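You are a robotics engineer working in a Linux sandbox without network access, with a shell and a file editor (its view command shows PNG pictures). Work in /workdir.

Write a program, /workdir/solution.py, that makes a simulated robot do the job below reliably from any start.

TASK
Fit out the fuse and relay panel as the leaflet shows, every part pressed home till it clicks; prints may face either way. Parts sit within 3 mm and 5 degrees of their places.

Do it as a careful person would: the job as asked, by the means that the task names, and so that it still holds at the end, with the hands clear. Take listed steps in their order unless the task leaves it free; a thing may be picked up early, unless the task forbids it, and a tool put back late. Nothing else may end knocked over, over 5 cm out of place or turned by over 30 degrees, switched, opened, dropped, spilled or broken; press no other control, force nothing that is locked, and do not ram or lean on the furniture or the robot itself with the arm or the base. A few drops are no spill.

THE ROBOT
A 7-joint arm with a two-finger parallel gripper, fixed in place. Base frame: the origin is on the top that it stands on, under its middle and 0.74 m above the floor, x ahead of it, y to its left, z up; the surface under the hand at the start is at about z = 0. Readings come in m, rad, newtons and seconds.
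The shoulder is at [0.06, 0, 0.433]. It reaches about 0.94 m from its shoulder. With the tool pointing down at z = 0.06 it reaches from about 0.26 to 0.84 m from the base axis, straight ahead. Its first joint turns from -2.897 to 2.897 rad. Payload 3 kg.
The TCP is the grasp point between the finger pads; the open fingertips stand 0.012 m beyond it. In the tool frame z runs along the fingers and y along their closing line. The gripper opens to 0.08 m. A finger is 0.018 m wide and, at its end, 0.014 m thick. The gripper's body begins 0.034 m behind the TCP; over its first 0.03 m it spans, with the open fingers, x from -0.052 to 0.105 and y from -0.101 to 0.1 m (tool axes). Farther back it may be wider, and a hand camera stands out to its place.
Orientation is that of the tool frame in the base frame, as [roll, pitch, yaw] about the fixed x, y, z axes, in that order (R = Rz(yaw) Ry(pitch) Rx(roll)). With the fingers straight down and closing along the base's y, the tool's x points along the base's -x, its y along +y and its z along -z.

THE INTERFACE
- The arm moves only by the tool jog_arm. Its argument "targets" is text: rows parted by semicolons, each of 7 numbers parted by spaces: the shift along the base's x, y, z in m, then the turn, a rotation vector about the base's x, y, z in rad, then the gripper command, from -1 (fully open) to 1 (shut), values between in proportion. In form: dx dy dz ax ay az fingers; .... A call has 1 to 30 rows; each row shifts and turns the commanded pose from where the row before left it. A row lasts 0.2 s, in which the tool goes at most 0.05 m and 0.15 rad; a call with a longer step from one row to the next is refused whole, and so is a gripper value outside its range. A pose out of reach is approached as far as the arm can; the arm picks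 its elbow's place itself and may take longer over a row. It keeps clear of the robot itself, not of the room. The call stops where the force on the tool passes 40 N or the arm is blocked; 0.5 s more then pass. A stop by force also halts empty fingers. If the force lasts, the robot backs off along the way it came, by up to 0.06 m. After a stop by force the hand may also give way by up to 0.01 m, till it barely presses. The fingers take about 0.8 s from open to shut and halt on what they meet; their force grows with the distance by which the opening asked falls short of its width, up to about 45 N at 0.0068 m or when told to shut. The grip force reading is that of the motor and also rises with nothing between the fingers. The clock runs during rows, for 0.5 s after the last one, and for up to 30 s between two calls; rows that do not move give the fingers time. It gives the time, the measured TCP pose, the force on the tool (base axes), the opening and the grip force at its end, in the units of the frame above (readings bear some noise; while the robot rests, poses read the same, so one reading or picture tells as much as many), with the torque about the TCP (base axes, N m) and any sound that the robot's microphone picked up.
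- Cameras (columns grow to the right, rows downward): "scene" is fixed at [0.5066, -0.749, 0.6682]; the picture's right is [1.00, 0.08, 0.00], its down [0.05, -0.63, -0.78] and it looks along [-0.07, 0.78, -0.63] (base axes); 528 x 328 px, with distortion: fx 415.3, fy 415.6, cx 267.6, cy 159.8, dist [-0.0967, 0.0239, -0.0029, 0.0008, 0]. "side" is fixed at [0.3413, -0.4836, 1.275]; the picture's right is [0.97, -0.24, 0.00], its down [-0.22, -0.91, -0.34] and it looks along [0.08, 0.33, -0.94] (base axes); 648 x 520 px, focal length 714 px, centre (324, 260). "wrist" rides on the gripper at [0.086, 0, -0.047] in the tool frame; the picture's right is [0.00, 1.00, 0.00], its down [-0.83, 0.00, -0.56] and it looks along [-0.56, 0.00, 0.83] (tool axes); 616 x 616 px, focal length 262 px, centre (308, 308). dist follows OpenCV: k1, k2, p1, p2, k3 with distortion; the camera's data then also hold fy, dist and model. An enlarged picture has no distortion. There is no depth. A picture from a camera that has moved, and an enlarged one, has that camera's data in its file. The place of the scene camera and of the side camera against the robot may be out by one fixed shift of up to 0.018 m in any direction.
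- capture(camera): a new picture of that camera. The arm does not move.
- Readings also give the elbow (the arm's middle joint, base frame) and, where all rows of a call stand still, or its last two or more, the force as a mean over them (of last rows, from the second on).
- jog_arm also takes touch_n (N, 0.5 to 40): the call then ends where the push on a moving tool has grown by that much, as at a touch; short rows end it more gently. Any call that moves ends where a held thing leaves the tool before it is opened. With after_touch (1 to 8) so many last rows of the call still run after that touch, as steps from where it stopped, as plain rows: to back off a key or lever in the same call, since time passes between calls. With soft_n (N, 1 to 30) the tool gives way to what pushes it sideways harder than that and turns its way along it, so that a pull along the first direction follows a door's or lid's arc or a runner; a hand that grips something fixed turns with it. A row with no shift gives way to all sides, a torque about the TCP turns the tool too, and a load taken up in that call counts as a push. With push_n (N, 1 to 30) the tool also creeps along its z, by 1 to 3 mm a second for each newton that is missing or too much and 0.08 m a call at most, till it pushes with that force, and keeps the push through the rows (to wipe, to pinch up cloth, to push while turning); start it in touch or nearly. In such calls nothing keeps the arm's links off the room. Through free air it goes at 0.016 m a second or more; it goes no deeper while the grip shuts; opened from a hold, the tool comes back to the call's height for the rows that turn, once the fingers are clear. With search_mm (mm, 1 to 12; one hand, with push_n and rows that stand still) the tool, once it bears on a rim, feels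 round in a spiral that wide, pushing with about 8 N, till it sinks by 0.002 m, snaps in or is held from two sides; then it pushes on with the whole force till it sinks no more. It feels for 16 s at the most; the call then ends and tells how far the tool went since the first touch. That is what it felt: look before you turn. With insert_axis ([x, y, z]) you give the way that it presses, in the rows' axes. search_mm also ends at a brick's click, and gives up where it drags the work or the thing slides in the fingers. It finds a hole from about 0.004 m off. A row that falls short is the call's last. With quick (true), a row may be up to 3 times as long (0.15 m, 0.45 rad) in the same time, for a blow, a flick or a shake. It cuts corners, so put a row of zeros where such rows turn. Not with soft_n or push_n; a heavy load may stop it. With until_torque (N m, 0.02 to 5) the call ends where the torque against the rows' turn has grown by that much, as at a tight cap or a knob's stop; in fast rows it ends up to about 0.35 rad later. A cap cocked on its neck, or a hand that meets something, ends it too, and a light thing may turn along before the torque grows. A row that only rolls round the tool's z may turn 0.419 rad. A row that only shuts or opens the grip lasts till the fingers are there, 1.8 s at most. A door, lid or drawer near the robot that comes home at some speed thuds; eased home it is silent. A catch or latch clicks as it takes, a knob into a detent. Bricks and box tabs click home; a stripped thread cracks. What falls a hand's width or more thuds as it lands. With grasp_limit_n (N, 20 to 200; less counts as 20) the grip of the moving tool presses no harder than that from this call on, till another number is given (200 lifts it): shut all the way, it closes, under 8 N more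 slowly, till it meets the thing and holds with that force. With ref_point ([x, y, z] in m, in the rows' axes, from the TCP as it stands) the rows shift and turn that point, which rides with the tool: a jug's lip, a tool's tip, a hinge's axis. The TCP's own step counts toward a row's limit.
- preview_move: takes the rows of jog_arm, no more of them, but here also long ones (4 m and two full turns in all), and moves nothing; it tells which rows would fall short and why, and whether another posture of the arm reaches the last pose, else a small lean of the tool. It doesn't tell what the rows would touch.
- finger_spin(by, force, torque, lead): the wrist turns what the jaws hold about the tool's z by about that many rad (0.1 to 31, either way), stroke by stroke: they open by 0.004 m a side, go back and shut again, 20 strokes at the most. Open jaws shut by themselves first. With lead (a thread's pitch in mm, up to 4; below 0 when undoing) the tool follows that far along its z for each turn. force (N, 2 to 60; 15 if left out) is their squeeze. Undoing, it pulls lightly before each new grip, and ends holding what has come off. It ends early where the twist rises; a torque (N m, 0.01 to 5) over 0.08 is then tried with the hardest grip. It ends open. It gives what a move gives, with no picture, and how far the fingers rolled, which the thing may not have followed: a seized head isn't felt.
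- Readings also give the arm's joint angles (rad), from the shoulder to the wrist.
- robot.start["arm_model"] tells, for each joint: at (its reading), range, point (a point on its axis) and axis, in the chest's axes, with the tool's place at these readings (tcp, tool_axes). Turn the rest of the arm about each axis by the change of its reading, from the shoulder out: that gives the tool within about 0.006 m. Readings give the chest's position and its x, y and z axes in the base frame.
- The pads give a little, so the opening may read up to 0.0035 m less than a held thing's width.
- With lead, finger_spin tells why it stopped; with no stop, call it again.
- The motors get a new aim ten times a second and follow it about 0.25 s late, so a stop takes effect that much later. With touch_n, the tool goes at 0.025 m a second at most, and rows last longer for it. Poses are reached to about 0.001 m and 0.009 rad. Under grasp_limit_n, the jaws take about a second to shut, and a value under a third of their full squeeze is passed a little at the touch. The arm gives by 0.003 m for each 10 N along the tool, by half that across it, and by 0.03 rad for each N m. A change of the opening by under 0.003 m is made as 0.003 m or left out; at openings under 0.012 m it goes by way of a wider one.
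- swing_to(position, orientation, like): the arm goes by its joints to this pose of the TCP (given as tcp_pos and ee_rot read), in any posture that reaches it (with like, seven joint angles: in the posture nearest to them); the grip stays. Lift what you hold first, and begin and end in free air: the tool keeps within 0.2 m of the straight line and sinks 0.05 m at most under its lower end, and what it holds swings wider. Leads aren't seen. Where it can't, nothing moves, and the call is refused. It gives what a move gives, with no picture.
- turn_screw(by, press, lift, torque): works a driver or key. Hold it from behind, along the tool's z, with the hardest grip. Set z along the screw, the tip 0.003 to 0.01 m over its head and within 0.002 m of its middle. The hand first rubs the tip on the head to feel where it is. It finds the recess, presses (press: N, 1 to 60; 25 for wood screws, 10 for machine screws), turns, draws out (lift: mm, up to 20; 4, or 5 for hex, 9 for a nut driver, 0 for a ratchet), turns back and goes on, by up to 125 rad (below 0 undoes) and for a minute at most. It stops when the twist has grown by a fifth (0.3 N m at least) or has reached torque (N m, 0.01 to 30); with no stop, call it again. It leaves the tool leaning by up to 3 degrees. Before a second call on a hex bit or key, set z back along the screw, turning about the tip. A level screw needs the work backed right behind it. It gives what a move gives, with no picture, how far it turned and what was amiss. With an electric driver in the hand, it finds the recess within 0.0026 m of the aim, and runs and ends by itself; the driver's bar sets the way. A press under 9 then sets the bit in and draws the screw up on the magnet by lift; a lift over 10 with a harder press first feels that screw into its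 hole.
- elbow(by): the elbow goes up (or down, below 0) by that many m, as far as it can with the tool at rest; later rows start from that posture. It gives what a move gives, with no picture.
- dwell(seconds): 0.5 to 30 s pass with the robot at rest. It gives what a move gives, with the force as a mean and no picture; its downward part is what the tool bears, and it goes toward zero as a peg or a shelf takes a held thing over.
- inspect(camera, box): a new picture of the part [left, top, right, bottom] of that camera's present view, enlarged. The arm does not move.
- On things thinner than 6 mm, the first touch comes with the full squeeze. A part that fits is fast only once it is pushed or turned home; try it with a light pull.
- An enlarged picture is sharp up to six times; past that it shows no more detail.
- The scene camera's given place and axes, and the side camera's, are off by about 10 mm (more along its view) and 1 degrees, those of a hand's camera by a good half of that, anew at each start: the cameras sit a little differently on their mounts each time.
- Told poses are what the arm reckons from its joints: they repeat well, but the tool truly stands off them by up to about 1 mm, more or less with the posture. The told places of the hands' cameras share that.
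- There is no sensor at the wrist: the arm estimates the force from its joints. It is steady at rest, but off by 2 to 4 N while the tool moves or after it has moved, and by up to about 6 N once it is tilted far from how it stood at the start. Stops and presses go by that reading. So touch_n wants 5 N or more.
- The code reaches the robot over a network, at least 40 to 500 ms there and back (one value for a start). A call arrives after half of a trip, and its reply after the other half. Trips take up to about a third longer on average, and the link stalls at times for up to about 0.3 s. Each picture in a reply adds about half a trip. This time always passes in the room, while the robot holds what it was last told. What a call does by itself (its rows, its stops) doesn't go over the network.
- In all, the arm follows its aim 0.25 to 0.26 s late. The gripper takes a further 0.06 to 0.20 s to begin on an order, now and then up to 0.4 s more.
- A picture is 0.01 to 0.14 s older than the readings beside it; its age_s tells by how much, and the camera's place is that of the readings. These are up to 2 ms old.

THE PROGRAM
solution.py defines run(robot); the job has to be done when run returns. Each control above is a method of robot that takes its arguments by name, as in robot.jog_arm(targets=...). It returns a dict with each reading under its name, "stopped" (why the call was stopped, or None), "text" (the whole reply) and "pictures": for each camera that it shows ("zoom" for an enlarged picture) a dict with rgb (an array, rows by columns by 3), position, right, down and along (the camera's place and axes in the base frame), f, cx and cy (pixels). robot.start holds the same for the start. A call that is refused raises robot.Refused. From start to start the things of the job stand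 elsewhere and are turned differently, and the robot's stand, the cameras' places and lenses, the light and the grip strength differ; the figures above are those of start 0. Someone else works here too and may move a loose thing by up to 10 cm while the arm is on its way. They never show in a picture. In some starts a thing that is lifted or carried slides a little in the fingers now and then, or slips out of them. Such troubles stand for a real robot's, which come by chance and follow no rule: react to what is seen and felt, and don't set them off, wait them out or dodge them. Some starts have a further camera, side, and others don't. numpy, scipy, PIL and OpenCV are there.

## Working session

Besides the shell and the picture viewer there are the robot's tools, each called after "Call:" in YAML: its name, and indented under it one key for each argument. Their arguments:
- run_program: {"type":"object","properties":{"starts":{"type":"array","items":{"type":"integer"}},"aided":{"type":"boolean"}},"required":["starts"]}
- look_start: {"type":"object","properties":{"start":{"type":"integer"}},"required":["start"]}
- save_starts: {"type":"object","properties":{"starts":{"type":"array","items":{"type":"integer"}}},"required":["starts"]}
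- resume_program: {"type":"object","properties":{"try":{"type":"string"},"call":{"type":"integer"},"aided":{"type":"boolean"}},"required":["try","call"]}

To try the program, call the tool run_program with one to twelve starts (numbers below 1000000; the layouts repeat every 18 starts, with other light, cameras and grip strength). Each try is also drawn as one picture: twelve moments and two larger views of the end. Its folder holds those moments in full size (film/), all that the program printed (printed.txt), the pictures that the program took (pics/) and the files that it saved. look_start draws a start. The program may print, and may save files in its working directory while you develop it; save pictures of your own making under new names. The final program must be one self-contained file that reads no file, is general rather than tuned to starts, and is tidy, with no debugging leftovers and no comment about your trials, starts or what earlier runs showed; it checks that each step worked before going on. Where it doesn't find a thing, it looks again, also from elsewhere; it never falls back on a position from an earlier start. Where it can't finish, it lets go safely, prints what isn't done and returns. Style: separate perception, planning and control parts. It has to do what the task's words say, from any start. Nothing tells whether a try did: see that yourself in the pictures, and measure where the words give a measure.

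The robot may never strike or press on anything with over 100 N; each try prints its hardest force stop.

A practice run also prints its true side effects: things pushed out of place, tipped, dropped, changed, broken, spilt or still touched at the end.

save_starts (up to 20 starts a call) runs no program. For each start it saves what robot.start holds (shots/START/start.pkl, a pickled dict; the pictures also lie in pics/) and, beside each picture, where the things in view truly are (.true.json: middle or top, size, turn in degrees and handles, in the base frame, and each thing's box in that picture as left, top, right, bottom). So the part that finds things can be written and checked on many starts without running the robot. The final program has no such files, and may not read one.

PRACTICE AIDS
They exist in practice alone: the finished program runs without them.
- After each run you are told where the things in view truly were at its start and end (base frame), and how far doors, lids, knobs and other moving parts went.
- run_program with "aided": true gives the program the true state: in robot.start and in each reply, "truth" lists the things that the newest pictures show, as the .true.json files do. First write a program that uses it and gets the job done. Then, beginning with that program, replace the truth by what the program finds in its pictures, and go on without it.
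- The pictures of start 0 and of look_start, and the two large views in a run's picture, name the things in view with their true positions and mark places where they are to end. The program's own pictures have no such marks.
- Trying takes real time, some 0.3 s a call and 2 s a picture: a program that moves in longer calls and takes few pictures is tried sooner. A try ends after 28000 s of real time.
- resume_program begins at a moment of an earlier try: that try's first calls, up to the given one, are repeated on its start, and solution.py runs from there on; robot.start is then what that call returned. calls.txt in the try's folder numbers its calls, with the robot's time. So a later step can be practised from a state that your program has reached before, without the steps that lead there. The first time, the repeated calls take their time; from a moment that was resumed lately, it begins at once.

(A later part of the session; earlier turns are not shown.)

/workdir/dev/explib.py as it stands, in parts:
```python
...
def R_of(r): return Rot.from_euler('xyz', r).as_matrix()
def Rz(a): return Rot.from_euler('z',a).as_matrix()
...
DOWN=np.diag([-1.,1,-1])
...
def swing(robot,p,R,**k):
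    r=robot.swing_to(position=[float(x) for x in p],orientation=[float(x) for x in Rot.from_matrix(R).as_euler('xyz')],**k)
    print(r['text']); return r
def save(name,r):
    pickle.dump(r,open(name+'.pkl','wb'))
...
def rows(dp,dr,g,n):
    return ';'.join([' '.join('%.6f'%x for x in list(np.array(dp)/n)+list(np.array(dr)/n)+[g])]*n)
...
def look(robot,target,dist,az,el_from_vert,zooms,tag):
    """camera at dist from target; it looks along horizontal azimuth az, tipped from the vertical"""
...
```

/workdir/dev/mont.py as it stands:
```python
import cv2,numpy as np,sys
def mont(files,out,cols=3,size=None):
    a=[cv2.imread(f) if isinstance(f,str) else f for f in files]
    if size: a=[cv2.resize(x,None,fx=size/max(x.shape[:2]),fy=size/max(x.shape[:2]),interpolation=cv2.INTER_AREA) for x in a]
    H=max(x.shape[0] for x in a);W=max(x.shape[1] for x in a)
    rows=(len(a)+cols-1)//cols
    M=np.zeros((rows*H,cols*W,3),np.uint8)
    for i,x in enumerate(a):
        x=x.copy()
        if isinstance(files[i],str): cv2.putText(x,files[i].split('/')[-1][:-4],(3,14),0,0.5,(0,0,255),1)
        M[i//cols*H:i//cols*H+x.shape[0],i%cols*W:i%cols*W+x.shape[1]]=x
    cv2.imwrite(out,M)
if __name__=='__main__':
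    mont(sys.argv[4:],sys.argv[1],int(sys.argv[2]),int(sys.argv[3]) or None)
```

```bash
cd /workdir; ls runs/005_start0/*.pkl | xargs -n1 basename | tr '\n' ' '; cat > /tmp/v.py <<'E'
import pickle,sys,cv2
sys.path.insert(0,'dev')
from mont import mont
L=lambda n:pickle.load(open(f'runs/005_start0/{n}.pkl','rb'))
b=lambda z:cv2.cvtColor(z['rgb'],cv2.COLOR_RGB2BGR)
mont([b(z) for n in ('panel1','panel4') for z in L(n)['zooms']],'pics/a.png',3)
mont([b(L(f'{n}_{i}')['zooms'][0]) for n in ('f20','starter','bung','f15') for i in range(3)],'pics/b.png',4,480)
E
python3 /tmp/v.py
```

```text
bung_0.pkl bung_1.pkl bung_2.pkl diode_1.pkl diode_2.pkl f15_0.pkl f15_1.pkl f15_2.pkl f20_0.pkl f20_1.pkl f20_2.pkl fboard_0.pkl fboard_1.pkl fboard_2.pkl flasher_0.pkl flasher_1.pkl flasher_2.pkl ign_0.pkl ign_1.pkl ign_2.pkl panel0.pkl panel1.pkl panel2.pkl panel3.pkl panel4.pkl panel5.pkl panel6.pkl panel7.pkl rboard_0.pkl rboard_1.pkl rboard_2.pkl starter_0.pkl starter_1.pkl starter_2.pkl 
```

View /workdir/pics/a.png

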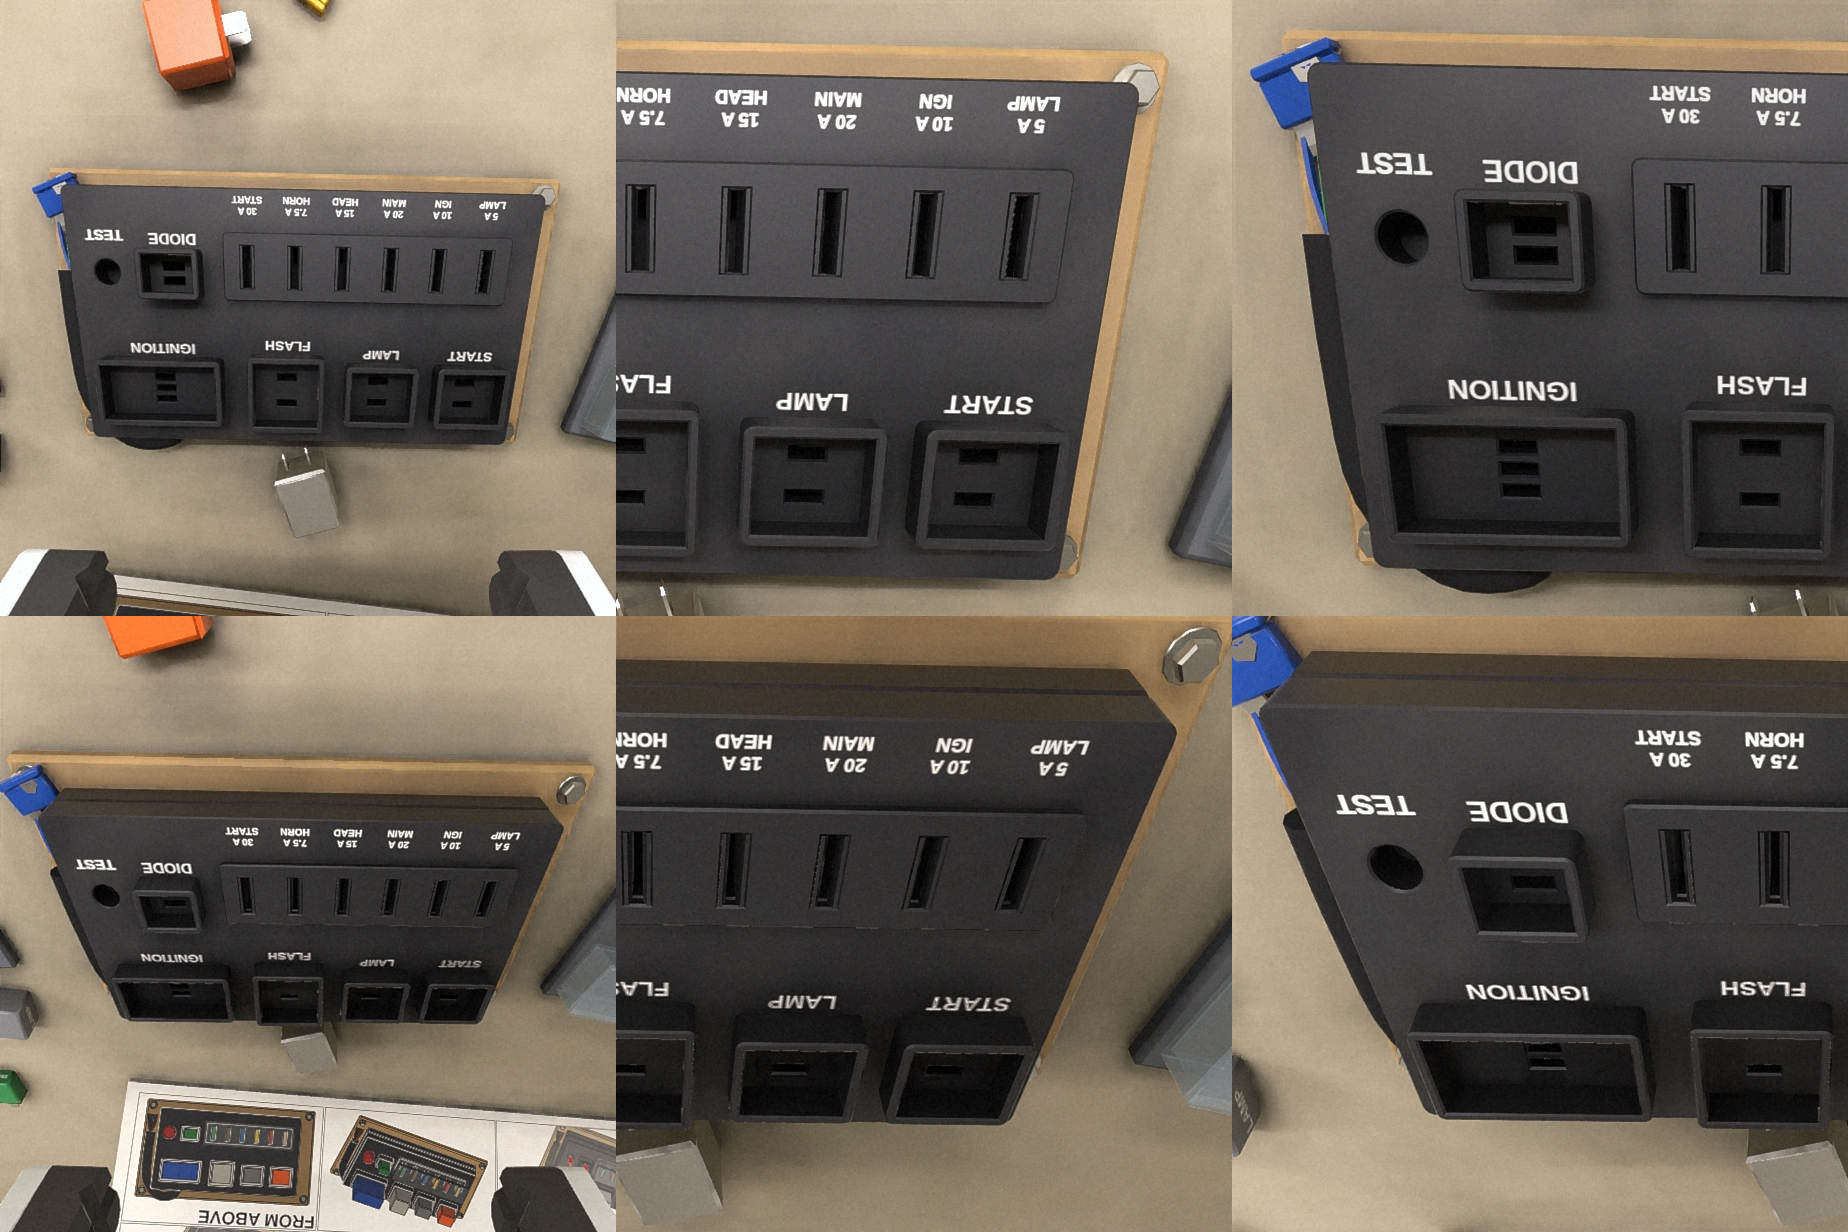

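View /workdir/pics/b.png

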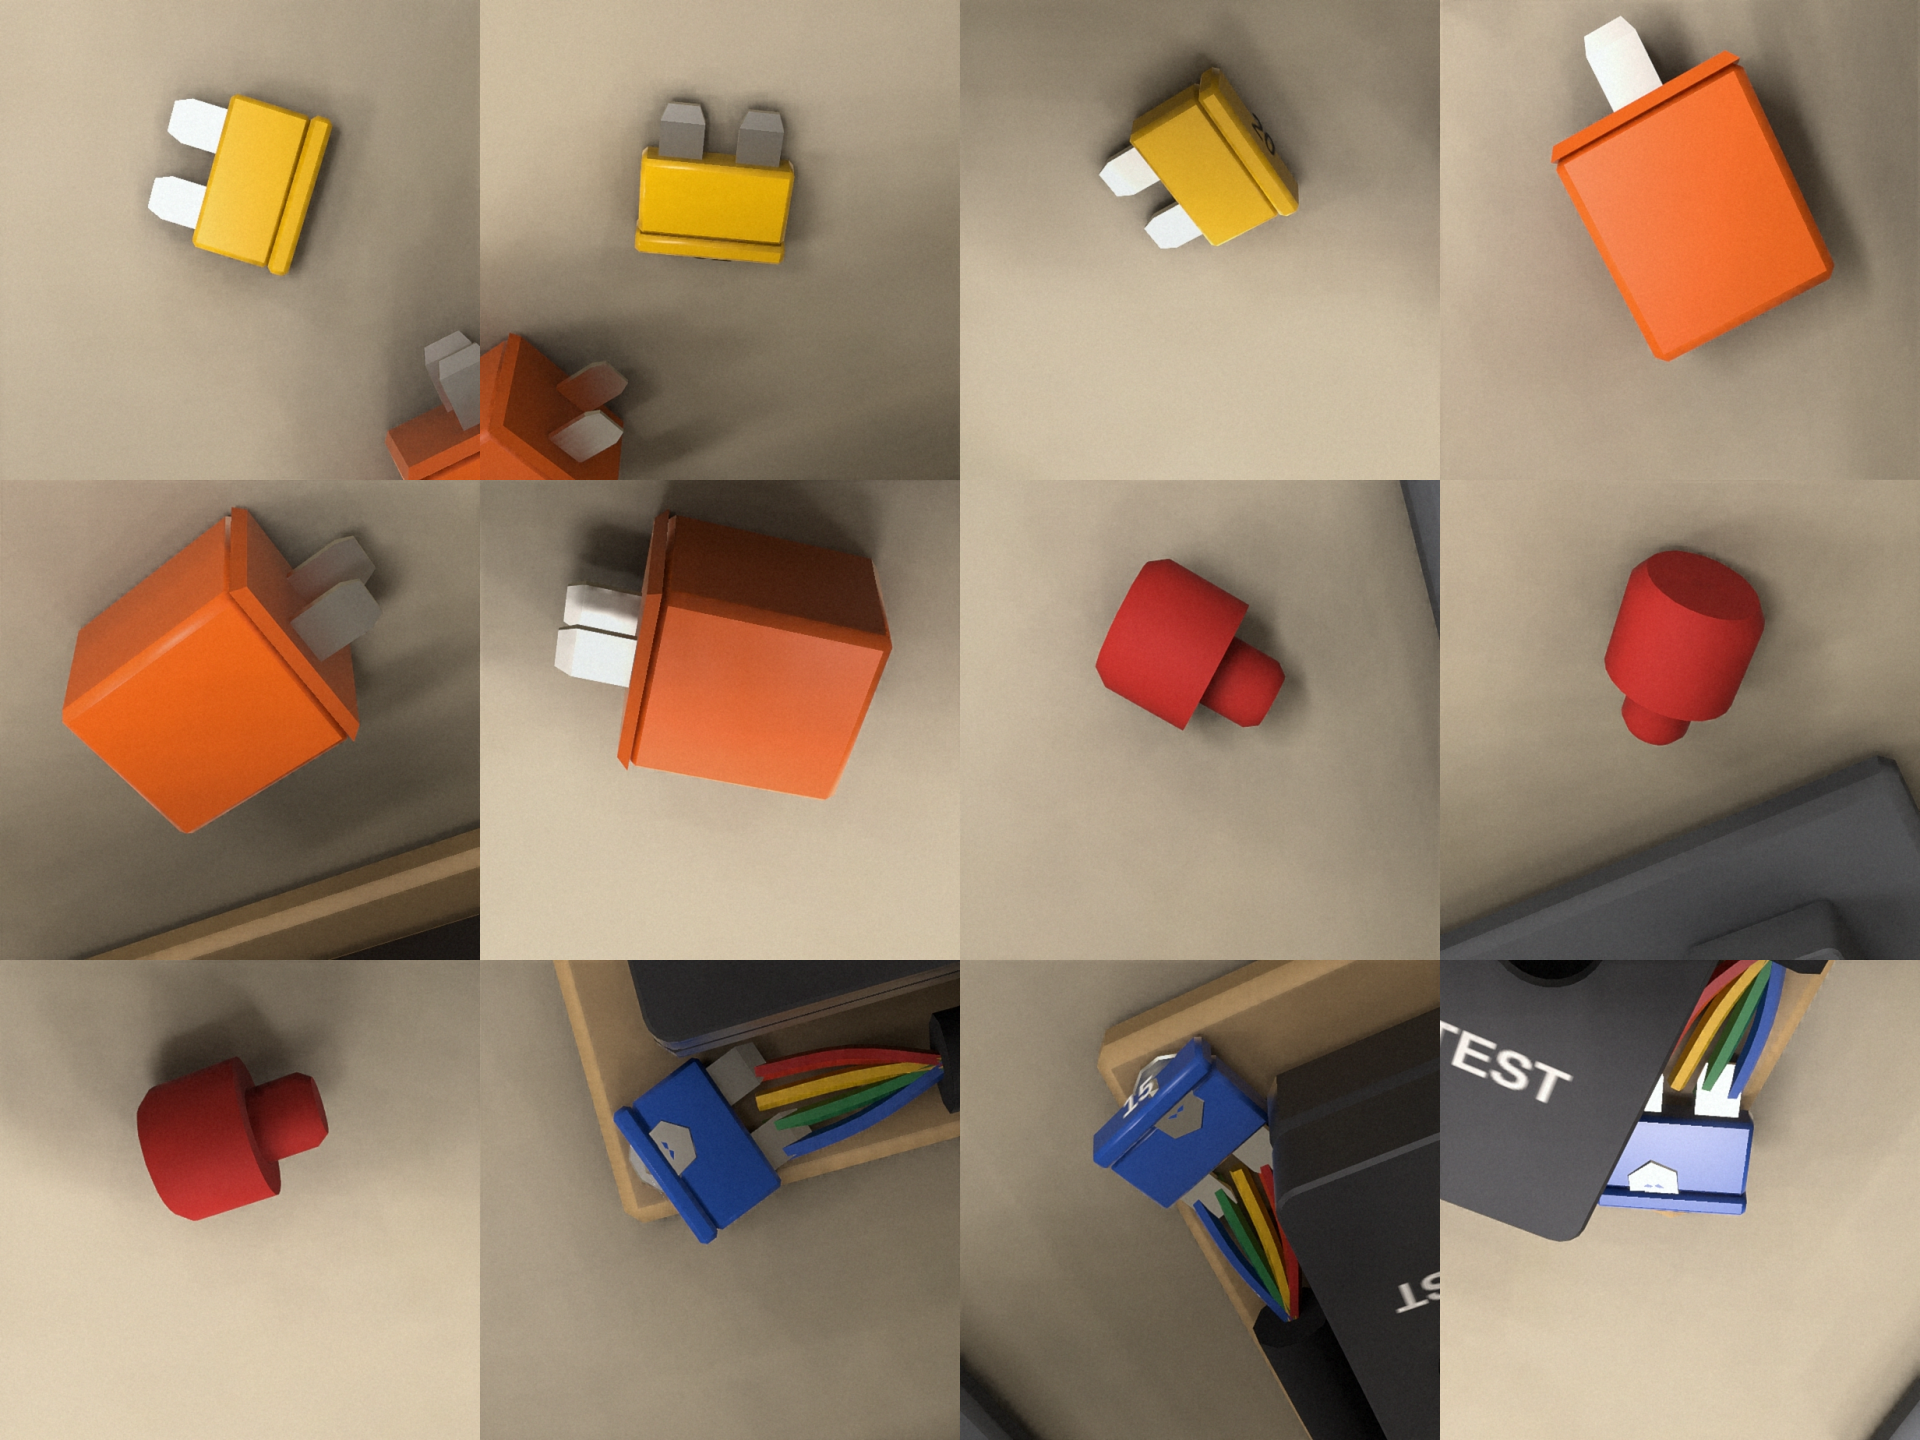

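```bash
cd /workdir; cat > /tmp/v.py <<'E'
import pickle,sys,cv2
sys.path.insert(0,'dev')
from mont import mont
L=lambda n:pickle.load(open(f'runs/005_start0/{n}.pkl','rb'))
b=lambda z:cv2.cvtColor(z['rgb'],cv2.COLOR_RGB2BGR)
mont([b(L(n)['zooms'][k]) for n,k in (('rboard_0',0),('rboard_1',0),('ign_0',0),('ign_2',0),('diode_1',0),('diode_2',0),('flasher_0',0),('flasher_1',0),('fboard_0',0),('fboard_0',1),('fboard_1',1),('fboard_1',2))],'pics/b.png',4,480)
E
python3 /tmp/v.py
```

```text
(no output)
```

View /workdir/pics/b.png

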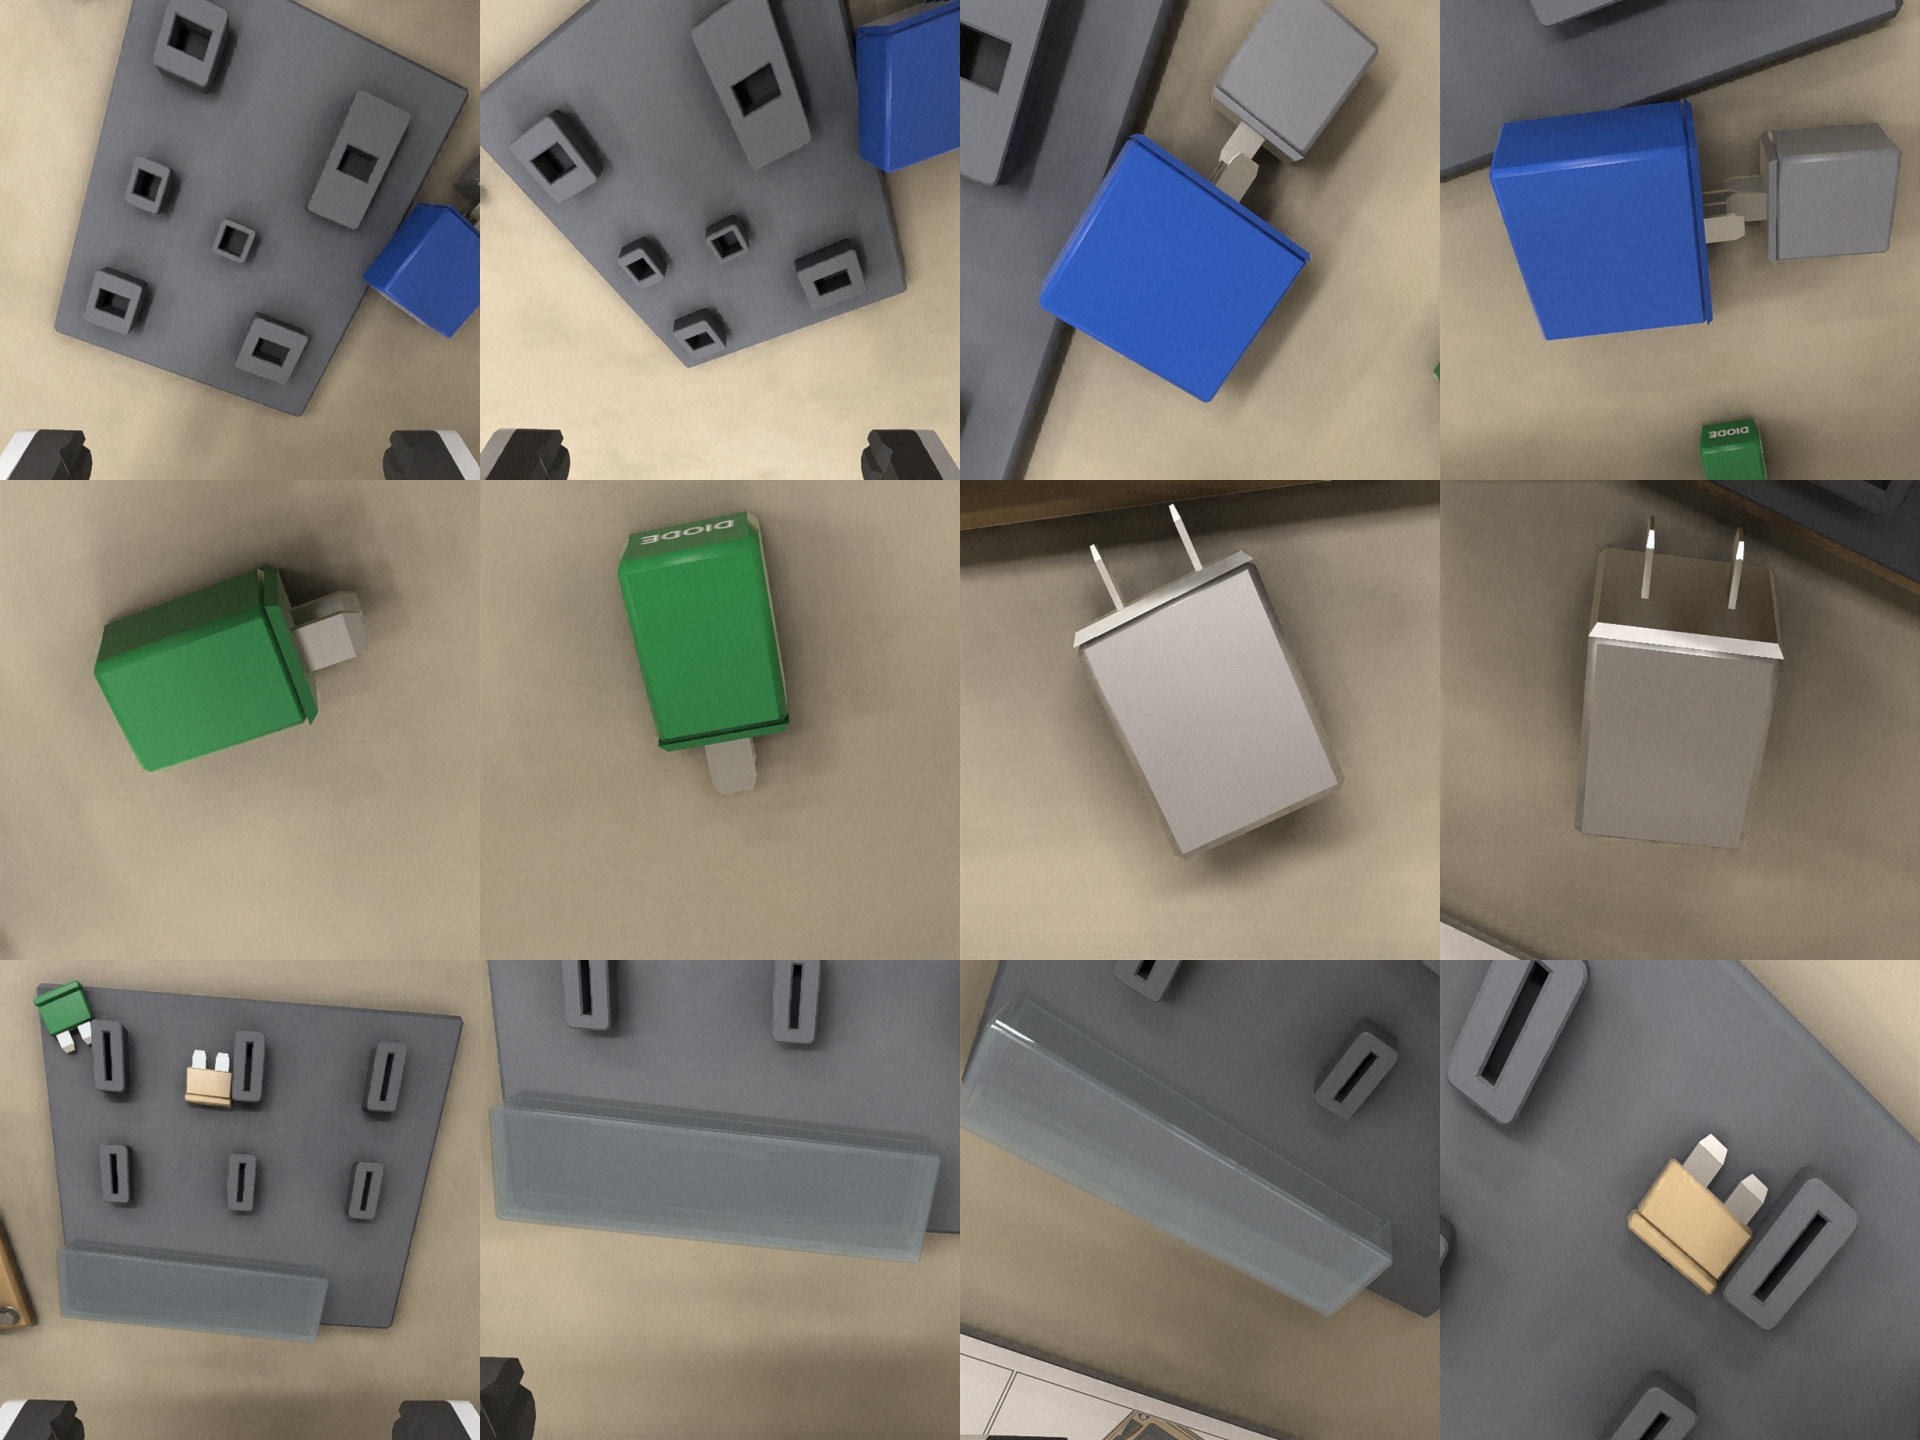

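```bash
cd /workdir; cat > dev/ba.py <<'E'
import pickle,sys,cv2,glob,numpy as np
from scipy.optimize import least_squares
from scipy.spatial.transform import Rotation as Rot
sys.path.insert(0,'dev')
from explib import *
L=lambda n:pickle.load(open(f'runs/005_start0/{n}.pkl','rb'))
def frame(c):
    C=np.stack([c['right'],c['down'],c['along']],1); u,_,v=np.linalg.svd(C); return np.array(c['position']),u@v
views=[]
for i in range(8):
    d=L('panel%d'%i)
    R=R_of(d['reply']['ee_rot']);p=np.array(d['reply']['tcp_pos']); cp,C=frame(d['wrist'])
    print(np.round(R.T@(cp-p),4),np.round(Rot.from_matrix(CAM_R.T@R.T@C).as_rotvec(),4))
    for z in d['zooms'][1:]+[d['zooms'][0]]: views.append((i,z))
sift=cv2.SIFT_create(contrastThreshold=0.03)
F=[]
for i,z in views:
    k,de=sift.detectAndCompute(cv2.cvtColor(z['rgb'],cv2.COLOR_RGB2GRAY),None)
    uv=np.array([x.pt for x in k])
    F.append((np.c_[(uv[:,0]+.5-z['cx'])/z['f'],(uv[:,1]+.5-z['cy'])/z['f'],np.ones(len(uv))],de))
bf=cv2.BFMatcher(); M=[]
for a in range(len(views)):
    for b in range(a+1,len(views)):
        if views[a][0]==views[b][0]: continue
        for m,n in bf.knnMatch(F[a][1],F[b][1],k=2):
            if m.distance<0.7*n.distance: M.append((a,b,F[a][0][m.queryIdx],F[b][0][m.trainIdx]))
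A=np.array([m[0] for m in M]);B=np.array([m[1] for m in M]);ra=np.array([m[2] for m in M]);rb=np.array([m[3] for m in M])
P0=np.array([frame(z)[0] for _,z in views]);C0=np.array([frame(z)[1] for _,z in views]);vi=np.array([i for i,_ in views])
def poses(x):
    P=P0+C0@x[:3]; C=C0@Rot.from_rotvec(x[3:6]).as_matrix()
    if len(x)>6:
        e=x[6:].reshape(-1,6)[vi]; P=P+e[:,:3]; C=Rot.from_rotvec(e[:,3:]).as_matrix()@C
    return P,C
def tri(x):
    P,C=poses(x); da=np.einsum('nij,nj->ni',C[A],ra);db=np.einsum('nij,nj->ni',C[B],rb)
    n=np.cross(da,db);nn=np.linalg.norm(n,axis=1);w=P[B]-P[A]
    t=np.einsum('ni,ni->n',np.cross(w,db),n)/nn**2
    return np.einsum('ni,ni->n',w,n)/nn,P[A]+t[:,None]*da
x=np.zeros(6)
r,X=tri(x); ok=(np.abs(X[:,2]-0.03)<0.03)&(np.abs(r)<0.015)
print(len(M),ok.sum())
for s in (0.002,0.0005,0.0002):
    x=least_squares(lambda x:tri(x)[0][ok],x,loss='cauchy',f_scale=s).x
r,X=tri(x); print(x,np.median(np.abs(r[ok])))
ok&=np.abs(r)<0.001
x2=least_squares(lambda x:np.r_[tri(x)[0][ok],(x[6:].reshape(-1,6)*[.3,.3,.3,.15,.15,.15]).ravel()],np.r_[x,np.zeros(48)],loss='soft_l1',f_scale=0.0001).x
r,X=tri(x2); print(x2[:6],np.median(np.abs(r[ok]))); print(np.round(x2[6:].reshape(-1,6)*1000,2))
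ok&=np.abs(r)<0.0002
X=X[ok]; h,e=np.histogram(X[:,2],np.arange(0.02,0.05,0.0005)); print([(round(a,4),b) for a,b in zip(e,h) if b>15])
t=X[np.abs(X[:,2]-np.median(X[:,2]))<0.001]; print(np.linalg.lstsq(np.c_[t[:,:2]-t[:,:2].mean(0),np.ones(len(t))],t[:,2],rcond=None)[0])
P,C=poses(x2)
pickle.dump((x2,[(P[k],C[k],views[k][1]) for k in range(len(views))]),open('dev/ba0.pkl','wb'))
E
python3 dev/ba.py
```

```text
[ 0.0867  0.0004 -0.0469] [-0.0006  0.0029 -0.0001]
[ 0.086   0.0003 -0.0471] [ 0.     -0.0006  0.0049]
[ 0.0864  0.0008 -0.0471] [ 0.0009 -0.0009  0.0027]
[ 0.0858  0.0008 -0.047 ] [-0.0001  0.0003  0.0016]
[ 0.0856  0.0001 -0.0468] [-0.     -0.001   0.0007]
[ 0.0869  0.     -0.0472] [ 0.0002  0.0007 -0.001 ]
[ 0.0863 -0.0001 -0.0468] [-0.0005 -0.0018  0.0009]
[ 0.086  -0.0005 -0.0472] [-0.0002 -0.0024  0.002 ]
25384 12656
[-0.0006461  -0.04773869  0.19309654  0.14221347  0.23078564 -0.16519681] 0.0003451261155751498
[-2.11888511e-04 -4.82270060e-02  1.94516037e-01  2.22522525e-01
 -4.02041683e-01  1.15842573e+00] 9.686041613571782e-06
[[-0.42 -0.03  0.12  0.07 -0.   -0.  ]
 [-0.06  0.82 -0.07  0.03 -0.02 -0.01]
 [ 0.6   0.34  0.04 -0.04 -0.01 -0.02]
 [ 0.22 -0.33  0.08  0.04  0.05  0.03]
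 [ 0.21 -0.09 -0.21 -0.05 -0.03 -0.02]
 [-0.28  0.25  0.3  -0.05  0.01 -0.  ]
 [ 0.23 -0.2  -0.14 -0.02 -0.01  0.  ]
 [-0.83 -0.31 -0.09  0.01 -0.    0.  ]]
[(np.float64(0.0285), np.int64(119)), (np.float64(0.029), np.int64(215)), (np.float64(0.0295), np.int64(9917)), (np.float64(0.03), np.int64(130)), (np.float64(0.0305), np.int64(35)), (np.float64(0.031), np.int64(146))]
[ 1.43333983 -2.27501173  0.02976152]
```

```bash
cd /workdir; sed -i "s|return np.einsum('ni,ni->n',w,n)/nn,P\[A\]+t\[:,None\]\*da|return np.einsum('ni,ni->n',w,n)/nn*0.2/np.maximum(np.abs(t),1e-3),P[A]+t[:,None]*da|" dev/ba.py; sed -i "s|\[(round(a,4),b) for a,b in zip(e,h) if b>15\]|[(float(round(a,4)),int(b)) for a,b in zip(e,h) if b>15]|" dev/ba.py; python3 dev/ba.py | tail -16
```

```text
[ 0.0863 -0.0001 -0.0468] [-0.0005 -0.0018  0.0009]
[ 0.086  -0.0005 -0.0472] [-0.0002 -0.0024  0.002 ]
25384 12614
[ 7.17549189e-04  8.89967759e-03 -3.75844603e-03 -2.17385019e-05
  1.67399111e-03 -6.15305291e-03] 0.00016704421356468415
[ 0.00224344  0.05121796 -0.14907872  0.00107066 -0.00216431 -0.00120278] 4.294227215501628e-05
[[ 0.53  0.1  -0.31 -0.34  0.25 -0.03]
 [ 0.01 -0.63  0.09  0.14  0.4  -0.16]
 [-0.51 -0.53  0.06 -0.06 -0.16  0.69]
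 [-0.23  0.24 -0.22 -0.25  0.36 -0.1 ]
 [-0.5   0.34  0.01  0.09 -0.11  0.01]
 [ 0.14 -0.39  0.13  0.02 -0.52 -0.17]
 [ 0.05  0.11  0.1   0.22 -0.17 -0.19]
 [ 0.47  0.24  0.03  0.1  -0.    0.18]]
[(0.0365, 17), (0.037, 33), (0.0375, 63), (0.038, 285), (0.0385, 5307), (0.039, 4528), (0.0395, 367), (0.04, 54), (0.0405, 19), (0.0425, 21), (0.043, 47), (0.0435, 30)]
[ 0.00051929 -0.00040709  0.03899702]
```

```bash
cd /workdir; cat dev/explib.py > solution.py; cat >> solution.py <<'E'
def run(robot):
    yaw=np.radians(-44); C=np.array([0.505,-0.058,0.037]); ex=Rz(yaw)[:,0]; ey=Rz(yaw)[:,1]
    robot.jog_arm(targets=rows([0,0,0.08],[0,0,0],-1,3))
    swing(robot,[0.42,-0.15,0.33],DOWN)
    for i,(az,el,d,ox,oy) in enumerate([(90,10,.2,0,0),(90,10,.15,-.05,0),(90,10,.15,.05,0),(90,10,.3,0,-.05),(90,35,.18,0,-0.03),(0,20,.16,-.04,0),(0,20,.26,0.04,-.03),(-70,20,.2,0,0),(170,30,.2,0.03,-0.02),(30,45,.17,0,-.02)]):
        Z=[(C-0.05*ex,0.13),(C+0.05*ex,0.13)]
        look(robot,C+ox*ex+oy*ey,d,yaw+np.radians(az),np.radians(el),Z,'panel%d'%i)
    r=swing(robot,[0.42,-0.3,0.2],DOWN)
    out={}
    out['L']=robot.inspect(camera='wrist',box=[110,360,214,464]);out['R']=robot.inspect(camera='wrist',box=[402,360,506,464])
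    out['open']=robot.jog_arm(targets='0 0 0 0 0 0 -1')
    out['shut']=robot.jog_arm(targets='0 0 0 0 0 0 1')
    out['C']=robot.inspect(camera='wrist',box=[256,360,360,464])
    save('fingers',out)
E
cat > /tmp/t0 <<E
$(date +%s)
E
```

```text
(no output)
```

Call:
run_program:
  starts: [0,18,36]

```text
start 0: the program ran to its end; ended at 59 s after 48 calls; force stops 0; side effects: none; picture: runs/006_start0/film.png
truly, at the start (base frame, m): five amp fuse middle [0.329, 0.08, 0.01], turned -148.0 degrees; ten amp fuse middle [0.342, -0.192, 0.002], turned -68.0 degrees; twenty amp fuse middle [0.421, -0.141, 0.002], turned -166.0 degrees; fifteen amp fuse middle [0.556, -0.157, 0.01], turned 66.0 degrees; seven and a half amp fuse middle [0.325, -0.041, 0.002], turned 162.0 degrees; thirty amp fuse middle [0.346, 0.025, 0.01], turned 56.0 degrees; starter relay middle [0.469, -0.155, 0.01], turned 57.0 degrees; lamp relay middle [0.694, -0.126, 0.01], turned -146.0 degrees; flasher unit middle [0.574, 0.013, 0.013], turned 63.0 degrees; ignition unit middle [0.719, -0.157, 0.015], turned 36.0 degrees; diode block middle [0.779, -0.089, 0.007], turned -49.0 degrees; test port bung middle [0.554, -0.268, 0.009], turned 1.0 degrees; fuse cover middle [0.406, 0.129, 0.018], turned 121.0 degrees; leaflet middle [0.654, 0.191, 0.133], turned -52.0 degrees; fuse parts board middle [0.354, 0.116, 0.009], turned -56.0 degrees; freeze spray can middle [0.396, 0.537, 0.103], turned -37.0 degrees
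truly, at the end (base frame, m): five amp fuse middle [0.329, 0.08, 0.01], turned -148.0 degrees; ten amp fuse middle [0.342, -0.192, 0.002], turned -68.0 degrees; twenty amp fuse middle [0.421, -0.141, 0.002], turned -166.0 degrees; fifteen amp fuse middle [0.556, -0.157, 0.01], turned 66.0 degrees; seven and a half amp fuse middle [0.325, -0.041, 0.002], turned 162.0 degrees; thirty amp fuse middle [0.346, 0.025, 0.01], turned 56.0 degrees; starter relay middle [0.469, -0.155, 0.01], turned 57.0 degrees; lamp relay middle [0.694, -0.126, 0.01], turned -146.0 degrees; flasher unit middle [0.574, 0.013, 0.013], turned 63.0 degrees; ignition unit middle [0.719, -0.157, 0.015], turned 36.0 degrees; diode block middle [0.779, -0.089, 0.007], turned -49.0 degrees; test port bung middle [0.554, -0.268, 0.009], turned 1.0 degrees; fuse cover middle [0.406, 0.129, 0.018], turned 121.0 degrees; relay parts board middle [0.671, -0.238, 0.01], turned -42.0 degrees
ger_force: 0.0
joint angles: [0.059, -0.363, -0.478, 2.705, -0.229, 0.771, -0.23]
elbow: [0.0179, -0.041, 0.7539]
chest position: [-0.0, -0.0, 0.4333]
chest axes: [[1.0, -0.0001, 0.0], [0.0001, 1.0, 0.0], [0.0, 0.0, 1.0]]
panel0 {'t': 5.5, 'tcp_pos': [0.5342, -0.0274, 0.1722], 'ee_rot': [-3.14, -0.178, -2.335], 'ft_force': [-0.5, -2.5, 0.1], 'ft_torque': [0.33, 0.01, -0.04], 'grip_width': 0.08, 'stopped': None}
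panel1 {'t': 8.6, 'tcp_pos': [0.5042, 0.0134, 0.1233], 'ee_rot': [-3.138, -0.18, -2.341], 'ft_force': [0.4, -2.4, 0.2], 'ft_torque': [0.36, 0.07, 0.1], 'grip_width': 0.08, 'stopped': None}
panel2 {'t': 12.2, 'tcp_pos': [0.5756, -0.0568, 0.1232], 'ee_rot': [3.141, -0.18, -2.338], 'ft_force': [0.2, -2.3, 0.6], 'ft_torque': [0.43, -0.11, -0.04], 'grip_width': 0.08, 'stopped': None}
panel3 {'t': 16.2, 'tcp_pos': [0.4874, -0.0766, 0.2711], 'ee_rot': [-3.141, -0.171, -2.337], 'ft_force': [1.9, -0.8, -1.1], 'ft_torque': [0.17, 0.19, 0.02], 'grip_width': 0.08, 'stopped': None}
panel4 {'t': 20.4, 'tcp_pos': [0.4778, -0.0857, 0.1607], 'ee_rot': [3.14, 0.258, -2.335], 'ft_force': [0.4, -2.2, 0.2], 'ft_torque': [0.08, 0.09, 0.09], 'grip_width': 0.08, 'stopped': None}
panel5 {'t': 25.6, 'tcp_pos': [0.4991, -0.0518, 0.1403], 'ee_rot': [-3.14, -0.005, 2.372], 'ft_force': [-0.3, -4.2, -0.7], 'ft_torque': [0.52, -0.06, -0.01], 'grip_width': 0.08, 'stopped': None}
panel6 {'t': 29.2, 'tcp_pos': [0.5108, -0.105, 0.2342], 'ee_rot': [-3.14, -0.003, 2.376], 'ft_force': [-0.4, -2.0, 0.1], 'ft_torque': [0.17, 0.06, 0.07], 'grip_width': 0.08, 'stopped': None}
panel7 {'t': 33.2, 'tcp_pos': [0.4983, -0.0743, 0.1776], 'ee_rot': [-3.142, -0.003, 1.149], 'ft_force': [0.0, -3.7, 0.2], 'ft_torque': [0.57, -0.07, 0.05], 'grip_width': 0.08, 'stopped': None}
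panel8 {'t': 41.6, 'tcp_pos': [0.5166, -0.0993, 0.178], 'ee_rot': [-3.141, 0.17, -0.944], 'ft_force': [-0.2, -1.6, -0.7], 'ft_torque': [0.18, 0.04, -0.02], 'grip_width': 0.08, 'stopped': None}
panel9 {'t': 47.9, 'tcp_pos': [0.4687, -0.0669, 0.1507], 'ee_rot': [3.138, 0.433, 2.895], 'ft_force': [0.9, -3.1, 0.8], 'ft_torque': [0.19, 0.27, 0.17], 'grip_width': 0.08, 'stopped': None}
t: 53.7
tcp_pos: [0.4197, -0.3, 0.2]
ee_rot: [3.138, 0.0, -3.14]
ft_force: [1.7, -1.5, -0.6]
ft_torque: [0.14, 0.29, 0.01]
grip_width: 0.08
finger_force: 0.0
joint angles: [0.288, 0.377, -0.902, 2.468, 0.627, 0.52, -1.141]
elbow: [0.2361, -0.0159, 0.7079]
chest position: [-0.0, -0.0, 0.4333]
chest axes: [[1.0, 0.0, 0.0], [0.0, 1.0, 0.0], [0.0, 0.0, 1.0]]

start 18: the program ran to its end; ended at 42 s after 48 calls; force stops 0; side effects: none; picture: runs/006_start18/film.png
truly, at the start (base frame, m): five amp fuse middle [0.329, 0.08, 0.01], turned -148.0 degrees; ten amp fuse middle [0.342, -0.192, 0.002], turned -68.0 degrees; twenty amp fuse middle [0.421, -0.141, 0.002], turned -166.0 degrees; fifteen amp fuse middle [0.556, -0.157, 0.01], turned 66.0 degrees; seven and a half amp fuse middle [0.325, -0.041, 0.002], turned 162.0 degrees; thirty amp fuse middle [0.346, 0.025, 0.01], turned 56.0 degrees; starter relay middle [0.469, -0.155, 0.01], turned 57.0 degrees; lamp relay middle [0.694, -0.126, 0.01], turned -146.0 degrees; flasher unit middle [0.574, 0.013, 0.013], turned 63.0 degrees; ignition unit middle [0.719, -0.157, 0.015], turned 36.0 degrees; diode block middle [0.779, -0.089, 0.007], turned -49.0 degrees; test port bung middle [0.554, -0.268, 0.009], turned 1.0 degrees; fuse cover middle [0.406, 0.129, 0.018], turned 121.0 degrees; relay parts board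 middle [0.671, -0.238, 0.01], turned -42.0 degrees
truly, at the end (base frame, m): five amp fuse middle [0.329, 0.08, 0.01], turned -148.0 degrees; ten amp fuse middle [0.342, -0.192, 0.002], turned -68.0 degrees; twenty amp fuse middle [0.421, -0.141, 0.002], turned -166.0 degrees; fifteen amp fuse middle [0.556, -0.157, 0.01], turned 66.0 degrees; seven and a half amp fuse middle [0.325, -0.041, 0.002], turned 162.0 degrees; thirty amp fuse middle [0.346, 0.025, 0.01], turned 56.0 degrees; starter relay middle [0.469, -0.155, 0.01], turned 57.0 degrees; lamp relay middle [0.694, -0.126, 0.01], turned -146.0 degrees; flasher unit middle [0.574, 0.013, 0.013], turned 63.0 degrees; ignition unit middle [0.719, -0.157, 0.015], turned 36.0 degrees; diode block middle [0.779, -0.089, 0.007], turned -49.0 degrees; test port bung middle [0.554, -0.268, 0.009], turned 1.0 degrees; fuse cover middle [0.406, 0.129, 0.018], turned 121.0 degrees; relay parts board middle [0.671, -0.238, 0.01], turned -42.0 degrees
er_force: 0.2
joint angles: [-0.541, -0.326, 0.154, 2.705, 0.073, 0.761, -0.449]
elbow: [0.0458, 0.0229, 0.7581]
chest position: [-0.0, -0.0002, 0.433]
chest axes: [[1.0, 0.0, 0.0], [0.0, 1.0, 0.0], [0.0, 0.0, 1.0]]
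panel0 {'t': 5.1, 'tcp_pos': [0.534, -0.0282, 0.1728], 'ee_rot': [-3.137, -0.18, -2.337], 'ft_force': [-0.9, -1.2, 0.9], 'ft_torque': [0.26, -0.14, -0.18], 'grip_width': 0.08, 'stopped': None}
panel1 {'t': 6.8, 'tcp_pos': [0.5036, 0.0124, 0.123], 'ee_rot': [-3.139, -0.178, -2.339], 'ft_force': [-0.5, 0.0, 1.8], 'ft_torque': [0.11, 0.07, 0.09], 'grip_width': 0.08, 'stopped': None}
panel2 {'t': 9.5, 'tcp_pos': [0.5757, -0.0564, 0.1235], 'ee_rot': [3.14, -0.178, -2.337], 'ft_force': [-0.3, -0.3, 0.5], 'ft_torque': [-0.07, 0.07, -0.12], 'grip_width': 0.08, 'stopped': None}
panel3 {'t': 11.9, 'tcp_pos': [0.4867, -0.0763, 0.271], 'ee_rot': [3.141, -0.178, -2.339], 'ft_force': [2.5, -0.1, 0.2], 'ft_torque': [0.09, 0.33, -0.22], 'grip_width': 0.08, 'stopped': None}
panel4 {'t': 14.6, 'tcp_pos': [0.4784, -0.0854, 0.161], 'ee_rot': [-3.141, 0.257, -2.337], 'ft_force': [-0.9, 0.4, 0.3], 'ft_torque': [0.0, 0.03, -0.1], 'grip_width': 0.08, 'stopped': None}
panel5 {'t': 18.3, 'tcp_pos': [0.4988, -0.0518, 0.14], 'ee_rot': [-3.14, -0.009, 2.377], 'ft_force': [-1.5, -0.1, 0.4], 'ft_torque': [0.01, -0.16, 0.0], 'grip_width': 0.08, 'stopped': None}
panel6 {'t': 20.4, 'tcp_pos': [0.5112, -0.105, 0.234], 'ee_rot': [-3.142, -0.007, 2.37], 'ft_force': [-0.4, 1.0, -0.8], 'ft_torque': [-0.02, 0.19, -0.2], 'grip_width': 0.08, 'stopped': None}
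panel7 {'t': 23.0, 'tcp_pos': [0.4988, -0.0737, 0.1776], 'ee_rot': [3.141, 0.002, 1.148], 'ft_force': [-0.1, -0.4, 0.7], 'ft_torque': [0.03, -0.02, -0.09], 'grip_width': 0.08, 'stopped': None}
panel8 {'t': 29.6, 'tcp_pos': [0.5175, -0.099, 0.1791], 'ee_rot': [3.141, 0.169, -0.946], 'ft_force': [-0.4, 1.6, 0.1], 'ft_torque': [-0.22, 0.15, -0.07], 'grip_width': 0.08, 'stopped': None}
panel9 {'t': 34.4, 'tcp_pos': [0.4699, -0.067, 0.1509], 'ee_rot': [3.142, 0.436, 2.901], 'ft_force': [-2.2, -0.4, -0.6], 'ft_torque': [0.12, -0.17, -0.12], 'grip_width': 0.08, 'stopped': None}
t: 38.7
tcp_pos: [0.4201, -0.2999, 0.1996]
ee_rot: [3.141, 0.002, -3.141]
ft_force: [0.6, 0.8, 0.2]
ft_torque: [-0.05, 0.16, -0.12]
grip_width: 0.08
finger_force: 0.1
joint angles: [0.283, 0.375, -0.897, 2.47, 0.625, 0.513, -1.138]
elbow: [0.235, -0.0162, 0.7081]
chest position: [-0.0, -0.0002, 0.433]
chest axes: [[1.0, 0.0, 0.0], [0.0, 1.0, 0.0], [0.0, 0.0, 1.0]]

start 36: the program ran to its end; ended at 44 s after 48 calls; force stops 0; side effects: none; picture: runs/006_start36/film.png
truly, at the start (base frame, m): five amp fuse middle [0.329, 0.08, 0.01], turned -148.0 degrees; ten amp fuse middle [0.342, -0.192, 0.002], turned -68.0 degrees; twenty amp fuse middle [0.421, -0.141, 0.002], turned -166.0 degrees; fifteen amp fuse middle [0.556, -0.157, 0.01], turned 66.0 degrees; seven and a half amp fuse middle [0.325, -0.041, 0.002], turned 162.0 degrees; thirty amp fuse middle [0.346, 0.025, 0.01], turned 56.0 degrees; starter relay middle [0.469, -0.155, 0.01], turned 57.0 degrees; lamp relay middle [0.694, -0.126, 0.01], turned -146.0 degrees; flasher unit middle [0.574, 0.013, 0.013], turned 63.0 degrees; ignition unit middle [0.719, -0.157, 0.015], turned 36.0 degrees; diode block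 middle [0.779, -0.089, 0.007], turned -49.0 degrees; test port bung middle [0.554, -0.268, 0.009], turned 1.0 degrees; fuse cover middle [0.406, 0.129, 0.018], turned 121.0 degrees; leaflet middle [0.654, 0.191, 0.133], turned -52.0 degrees; fuse parts board middle [0.354, 0.116, 0.009], turned -56.0 degrees
truly, at the end (base frame, m): five amp fuse middle [0.329, 0.08, 0.01], turned -148.0 degrees; ten amp fuse middle [0.342, -0.192, 0.002], turned -68.0 degrees; twenty amp fuse middle [0.421, -0.141, 0.002], turned -166.0 degrees; fifteen amp fuse middle [0.556, -0.157, 0.01], turned 66.0 degrees; seven and a half amp fuse middle [0.325, -0.041, 0.002], turned 162.0 degrees; thirty amp fuse middle [0.346, 0.025, 0.01], turned 56.0 degrees; starter relay middle [0.469, -0.155, 0.01], turned 57.0 degrees; lamp relay middle [0.694, -0.126, 0.01], turned -146.0 degrees; flasher unit middle [0.574, 0.013, 0.013], turned 63.0 degrees; ignition unit middle [0.719, -0.157, 0.015], turned 36.0 degrees; diode block middle [0.779, -0.089, 0.007], turned -49.0 degrees; test port bung middle [0.554, -0.268, 0.009], turned 1.0 degrees; fuse cover middle [0.406, 0.129, 0.018], turned 121.0 degrees; relay parts board middle [0.671, -0.238, 0.01], turned -42.0 degrees
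5, -0.298, 2.704, -0.141, 0.766, -0.291]
elbow: [0.0281, -0.021, 0.7568]
chest position: [-0.0001, -0.0001, 0.433]
chest axes: [[1.0, -0.0001, 0.0], [0.0001, 1.0, 0.0], [0.0, 0.0, 1.0]]
panel0 {'t': 5.0, 'tcp_pos': [0.5344, -0.0277, 0.1728], 'ee_rot': [-3.138, -0.18, -2.335], 'ft_force': [0.5, -1.2, -0.2], 'ft_torque': [0.31, 0.02, -0.09], 'grip_width': 0.0801, 'stopped': None}
panel1 {'t': 7.0, 'tcp_pos': [0.5038, 0.0126, 0.1236], 'ee_rot': [-3.135, -0.178, -2.339], 'ft_force': [0.6, -2.0, -0.1], 'ft_torque': [0.41, 0.21, 0.09], 'grip_width': 0.0801, 'stopped': None}
panel2 {'t': 9.2, 'tcp_pos': [0.5755, -0.0572, 0.1234], 'ee_rot': [-3.141, -0.178, -2.337], 'ft_force': [-1.1, 1.9, -1.8], 'ft_torque': [-0.06, -0.05, 0.08], 'grip_width': 0.0801, 'stopped': None}
panel3 {'t': 11.9, 'tcp_pos': [0.4866, -0.077, 0.2704], 'ee_rot': [-3.141, -0.173, -2.335], 'ft_force': [1.4, -0.1, -0.7], 'ft_torque': [0.12, 0.3, -0.1], 'grip_width': 0.0801, 'stopped': None}
panel4 {'t': 14.8, 'tcp_pos': [0.478, -0.085, 0.1608], 'ee_rot': [-3.14, 0.257, -2.34], 'ft_force': [0.5, -0.4, -0.5], 'ft_torque': [0.08, 0.14, 0.11], 'grip_width': 0.0801, 'stopped': None}
panel5 {'t': 18.9, 'tcp_pos': [0.4982, -0.0518, 0.1398], 'ee_rot': [3.138, -0.004, 2.377], 'ft_force': [-1.4, -1.3, -1.9], 'ft_torque': [0.12, -0.22, -0.04], 'grip_width': 0.0801, 'stopped': None}
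panel6 {'t': 21.2, 'tcp_pos': [0.51, -0.1049, 0.2337], 'ee_rot': [3.138, -0.002, 2.372], 'ft_force': [0.8, -0.1, -0.4], 'ft_torque': [-0.01, 0.01, 0.02], 'grip_width': 0.0801, 'stopped': None}
panel7 {'t': 24.1, 'tcp_pos': [0.498, -0.0738, 0.1775], 'ee_rot': [3.142, -0.005, 1.148], 'ft_force': [1.6, -1.3, -1.2], 'ft_torque': [0.23, 0.11, -0.07], 'grip_width': 0.0801, 'stopped': None}
panel8 {'t': 31.0, 'tcp_pos': [0.517, -0.0996, 0.1785], 'ee_rot': [-3.141, 0.17, -0.948], 'ft_force': [0.5, 0.4, -2.1], 'ft_torque': [0.02, 0.04, 0.07], 'grip_width': 0.0801, 'stopped': None}
panel9 {'t': 36.0, 'tcp_pos': [0.4692, -0.0676, 0.1508], 'ee_rot': [-3.138, 0.431, 2.899], 'ft_force': [4.3, -2.0, 0.8], 'ft_torque': [0.35, 0.37, -0.15], 'grip_width': 0.0801, 'stopped': None}
t: 40.6
tcp_pos: [0.4195, -0.3002, 0.2003]
ee_rot: [3.14, 0.004, -3.141]
ft_force: [1.1, -0.1, -1.0]
ft_torque: [0.03, 0.09, -0.04]
grip_width: 0.0801
finger_force: 0.0
joint angles: [0.281, 0.372, -0.897, 2.471, 0.625, 0.513, -1.141]
elbow: [0.2339, -0.017, 0.7091]
chest position: [-0.0001, -0.0001, 0.433]
chest axes: [[1.0, 0.0, 0.0], [0.0, 1.0, 0.0], [0.0, 0.0, 1.0]]
```

```bash
cd /workdir; echo $(( $(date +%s) - $(cat /tmp/t0) )); ls runs
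```

```text
159
002_start1
003_start0
004_start0
005_start0
006_start0
006_start18
006_start36
```

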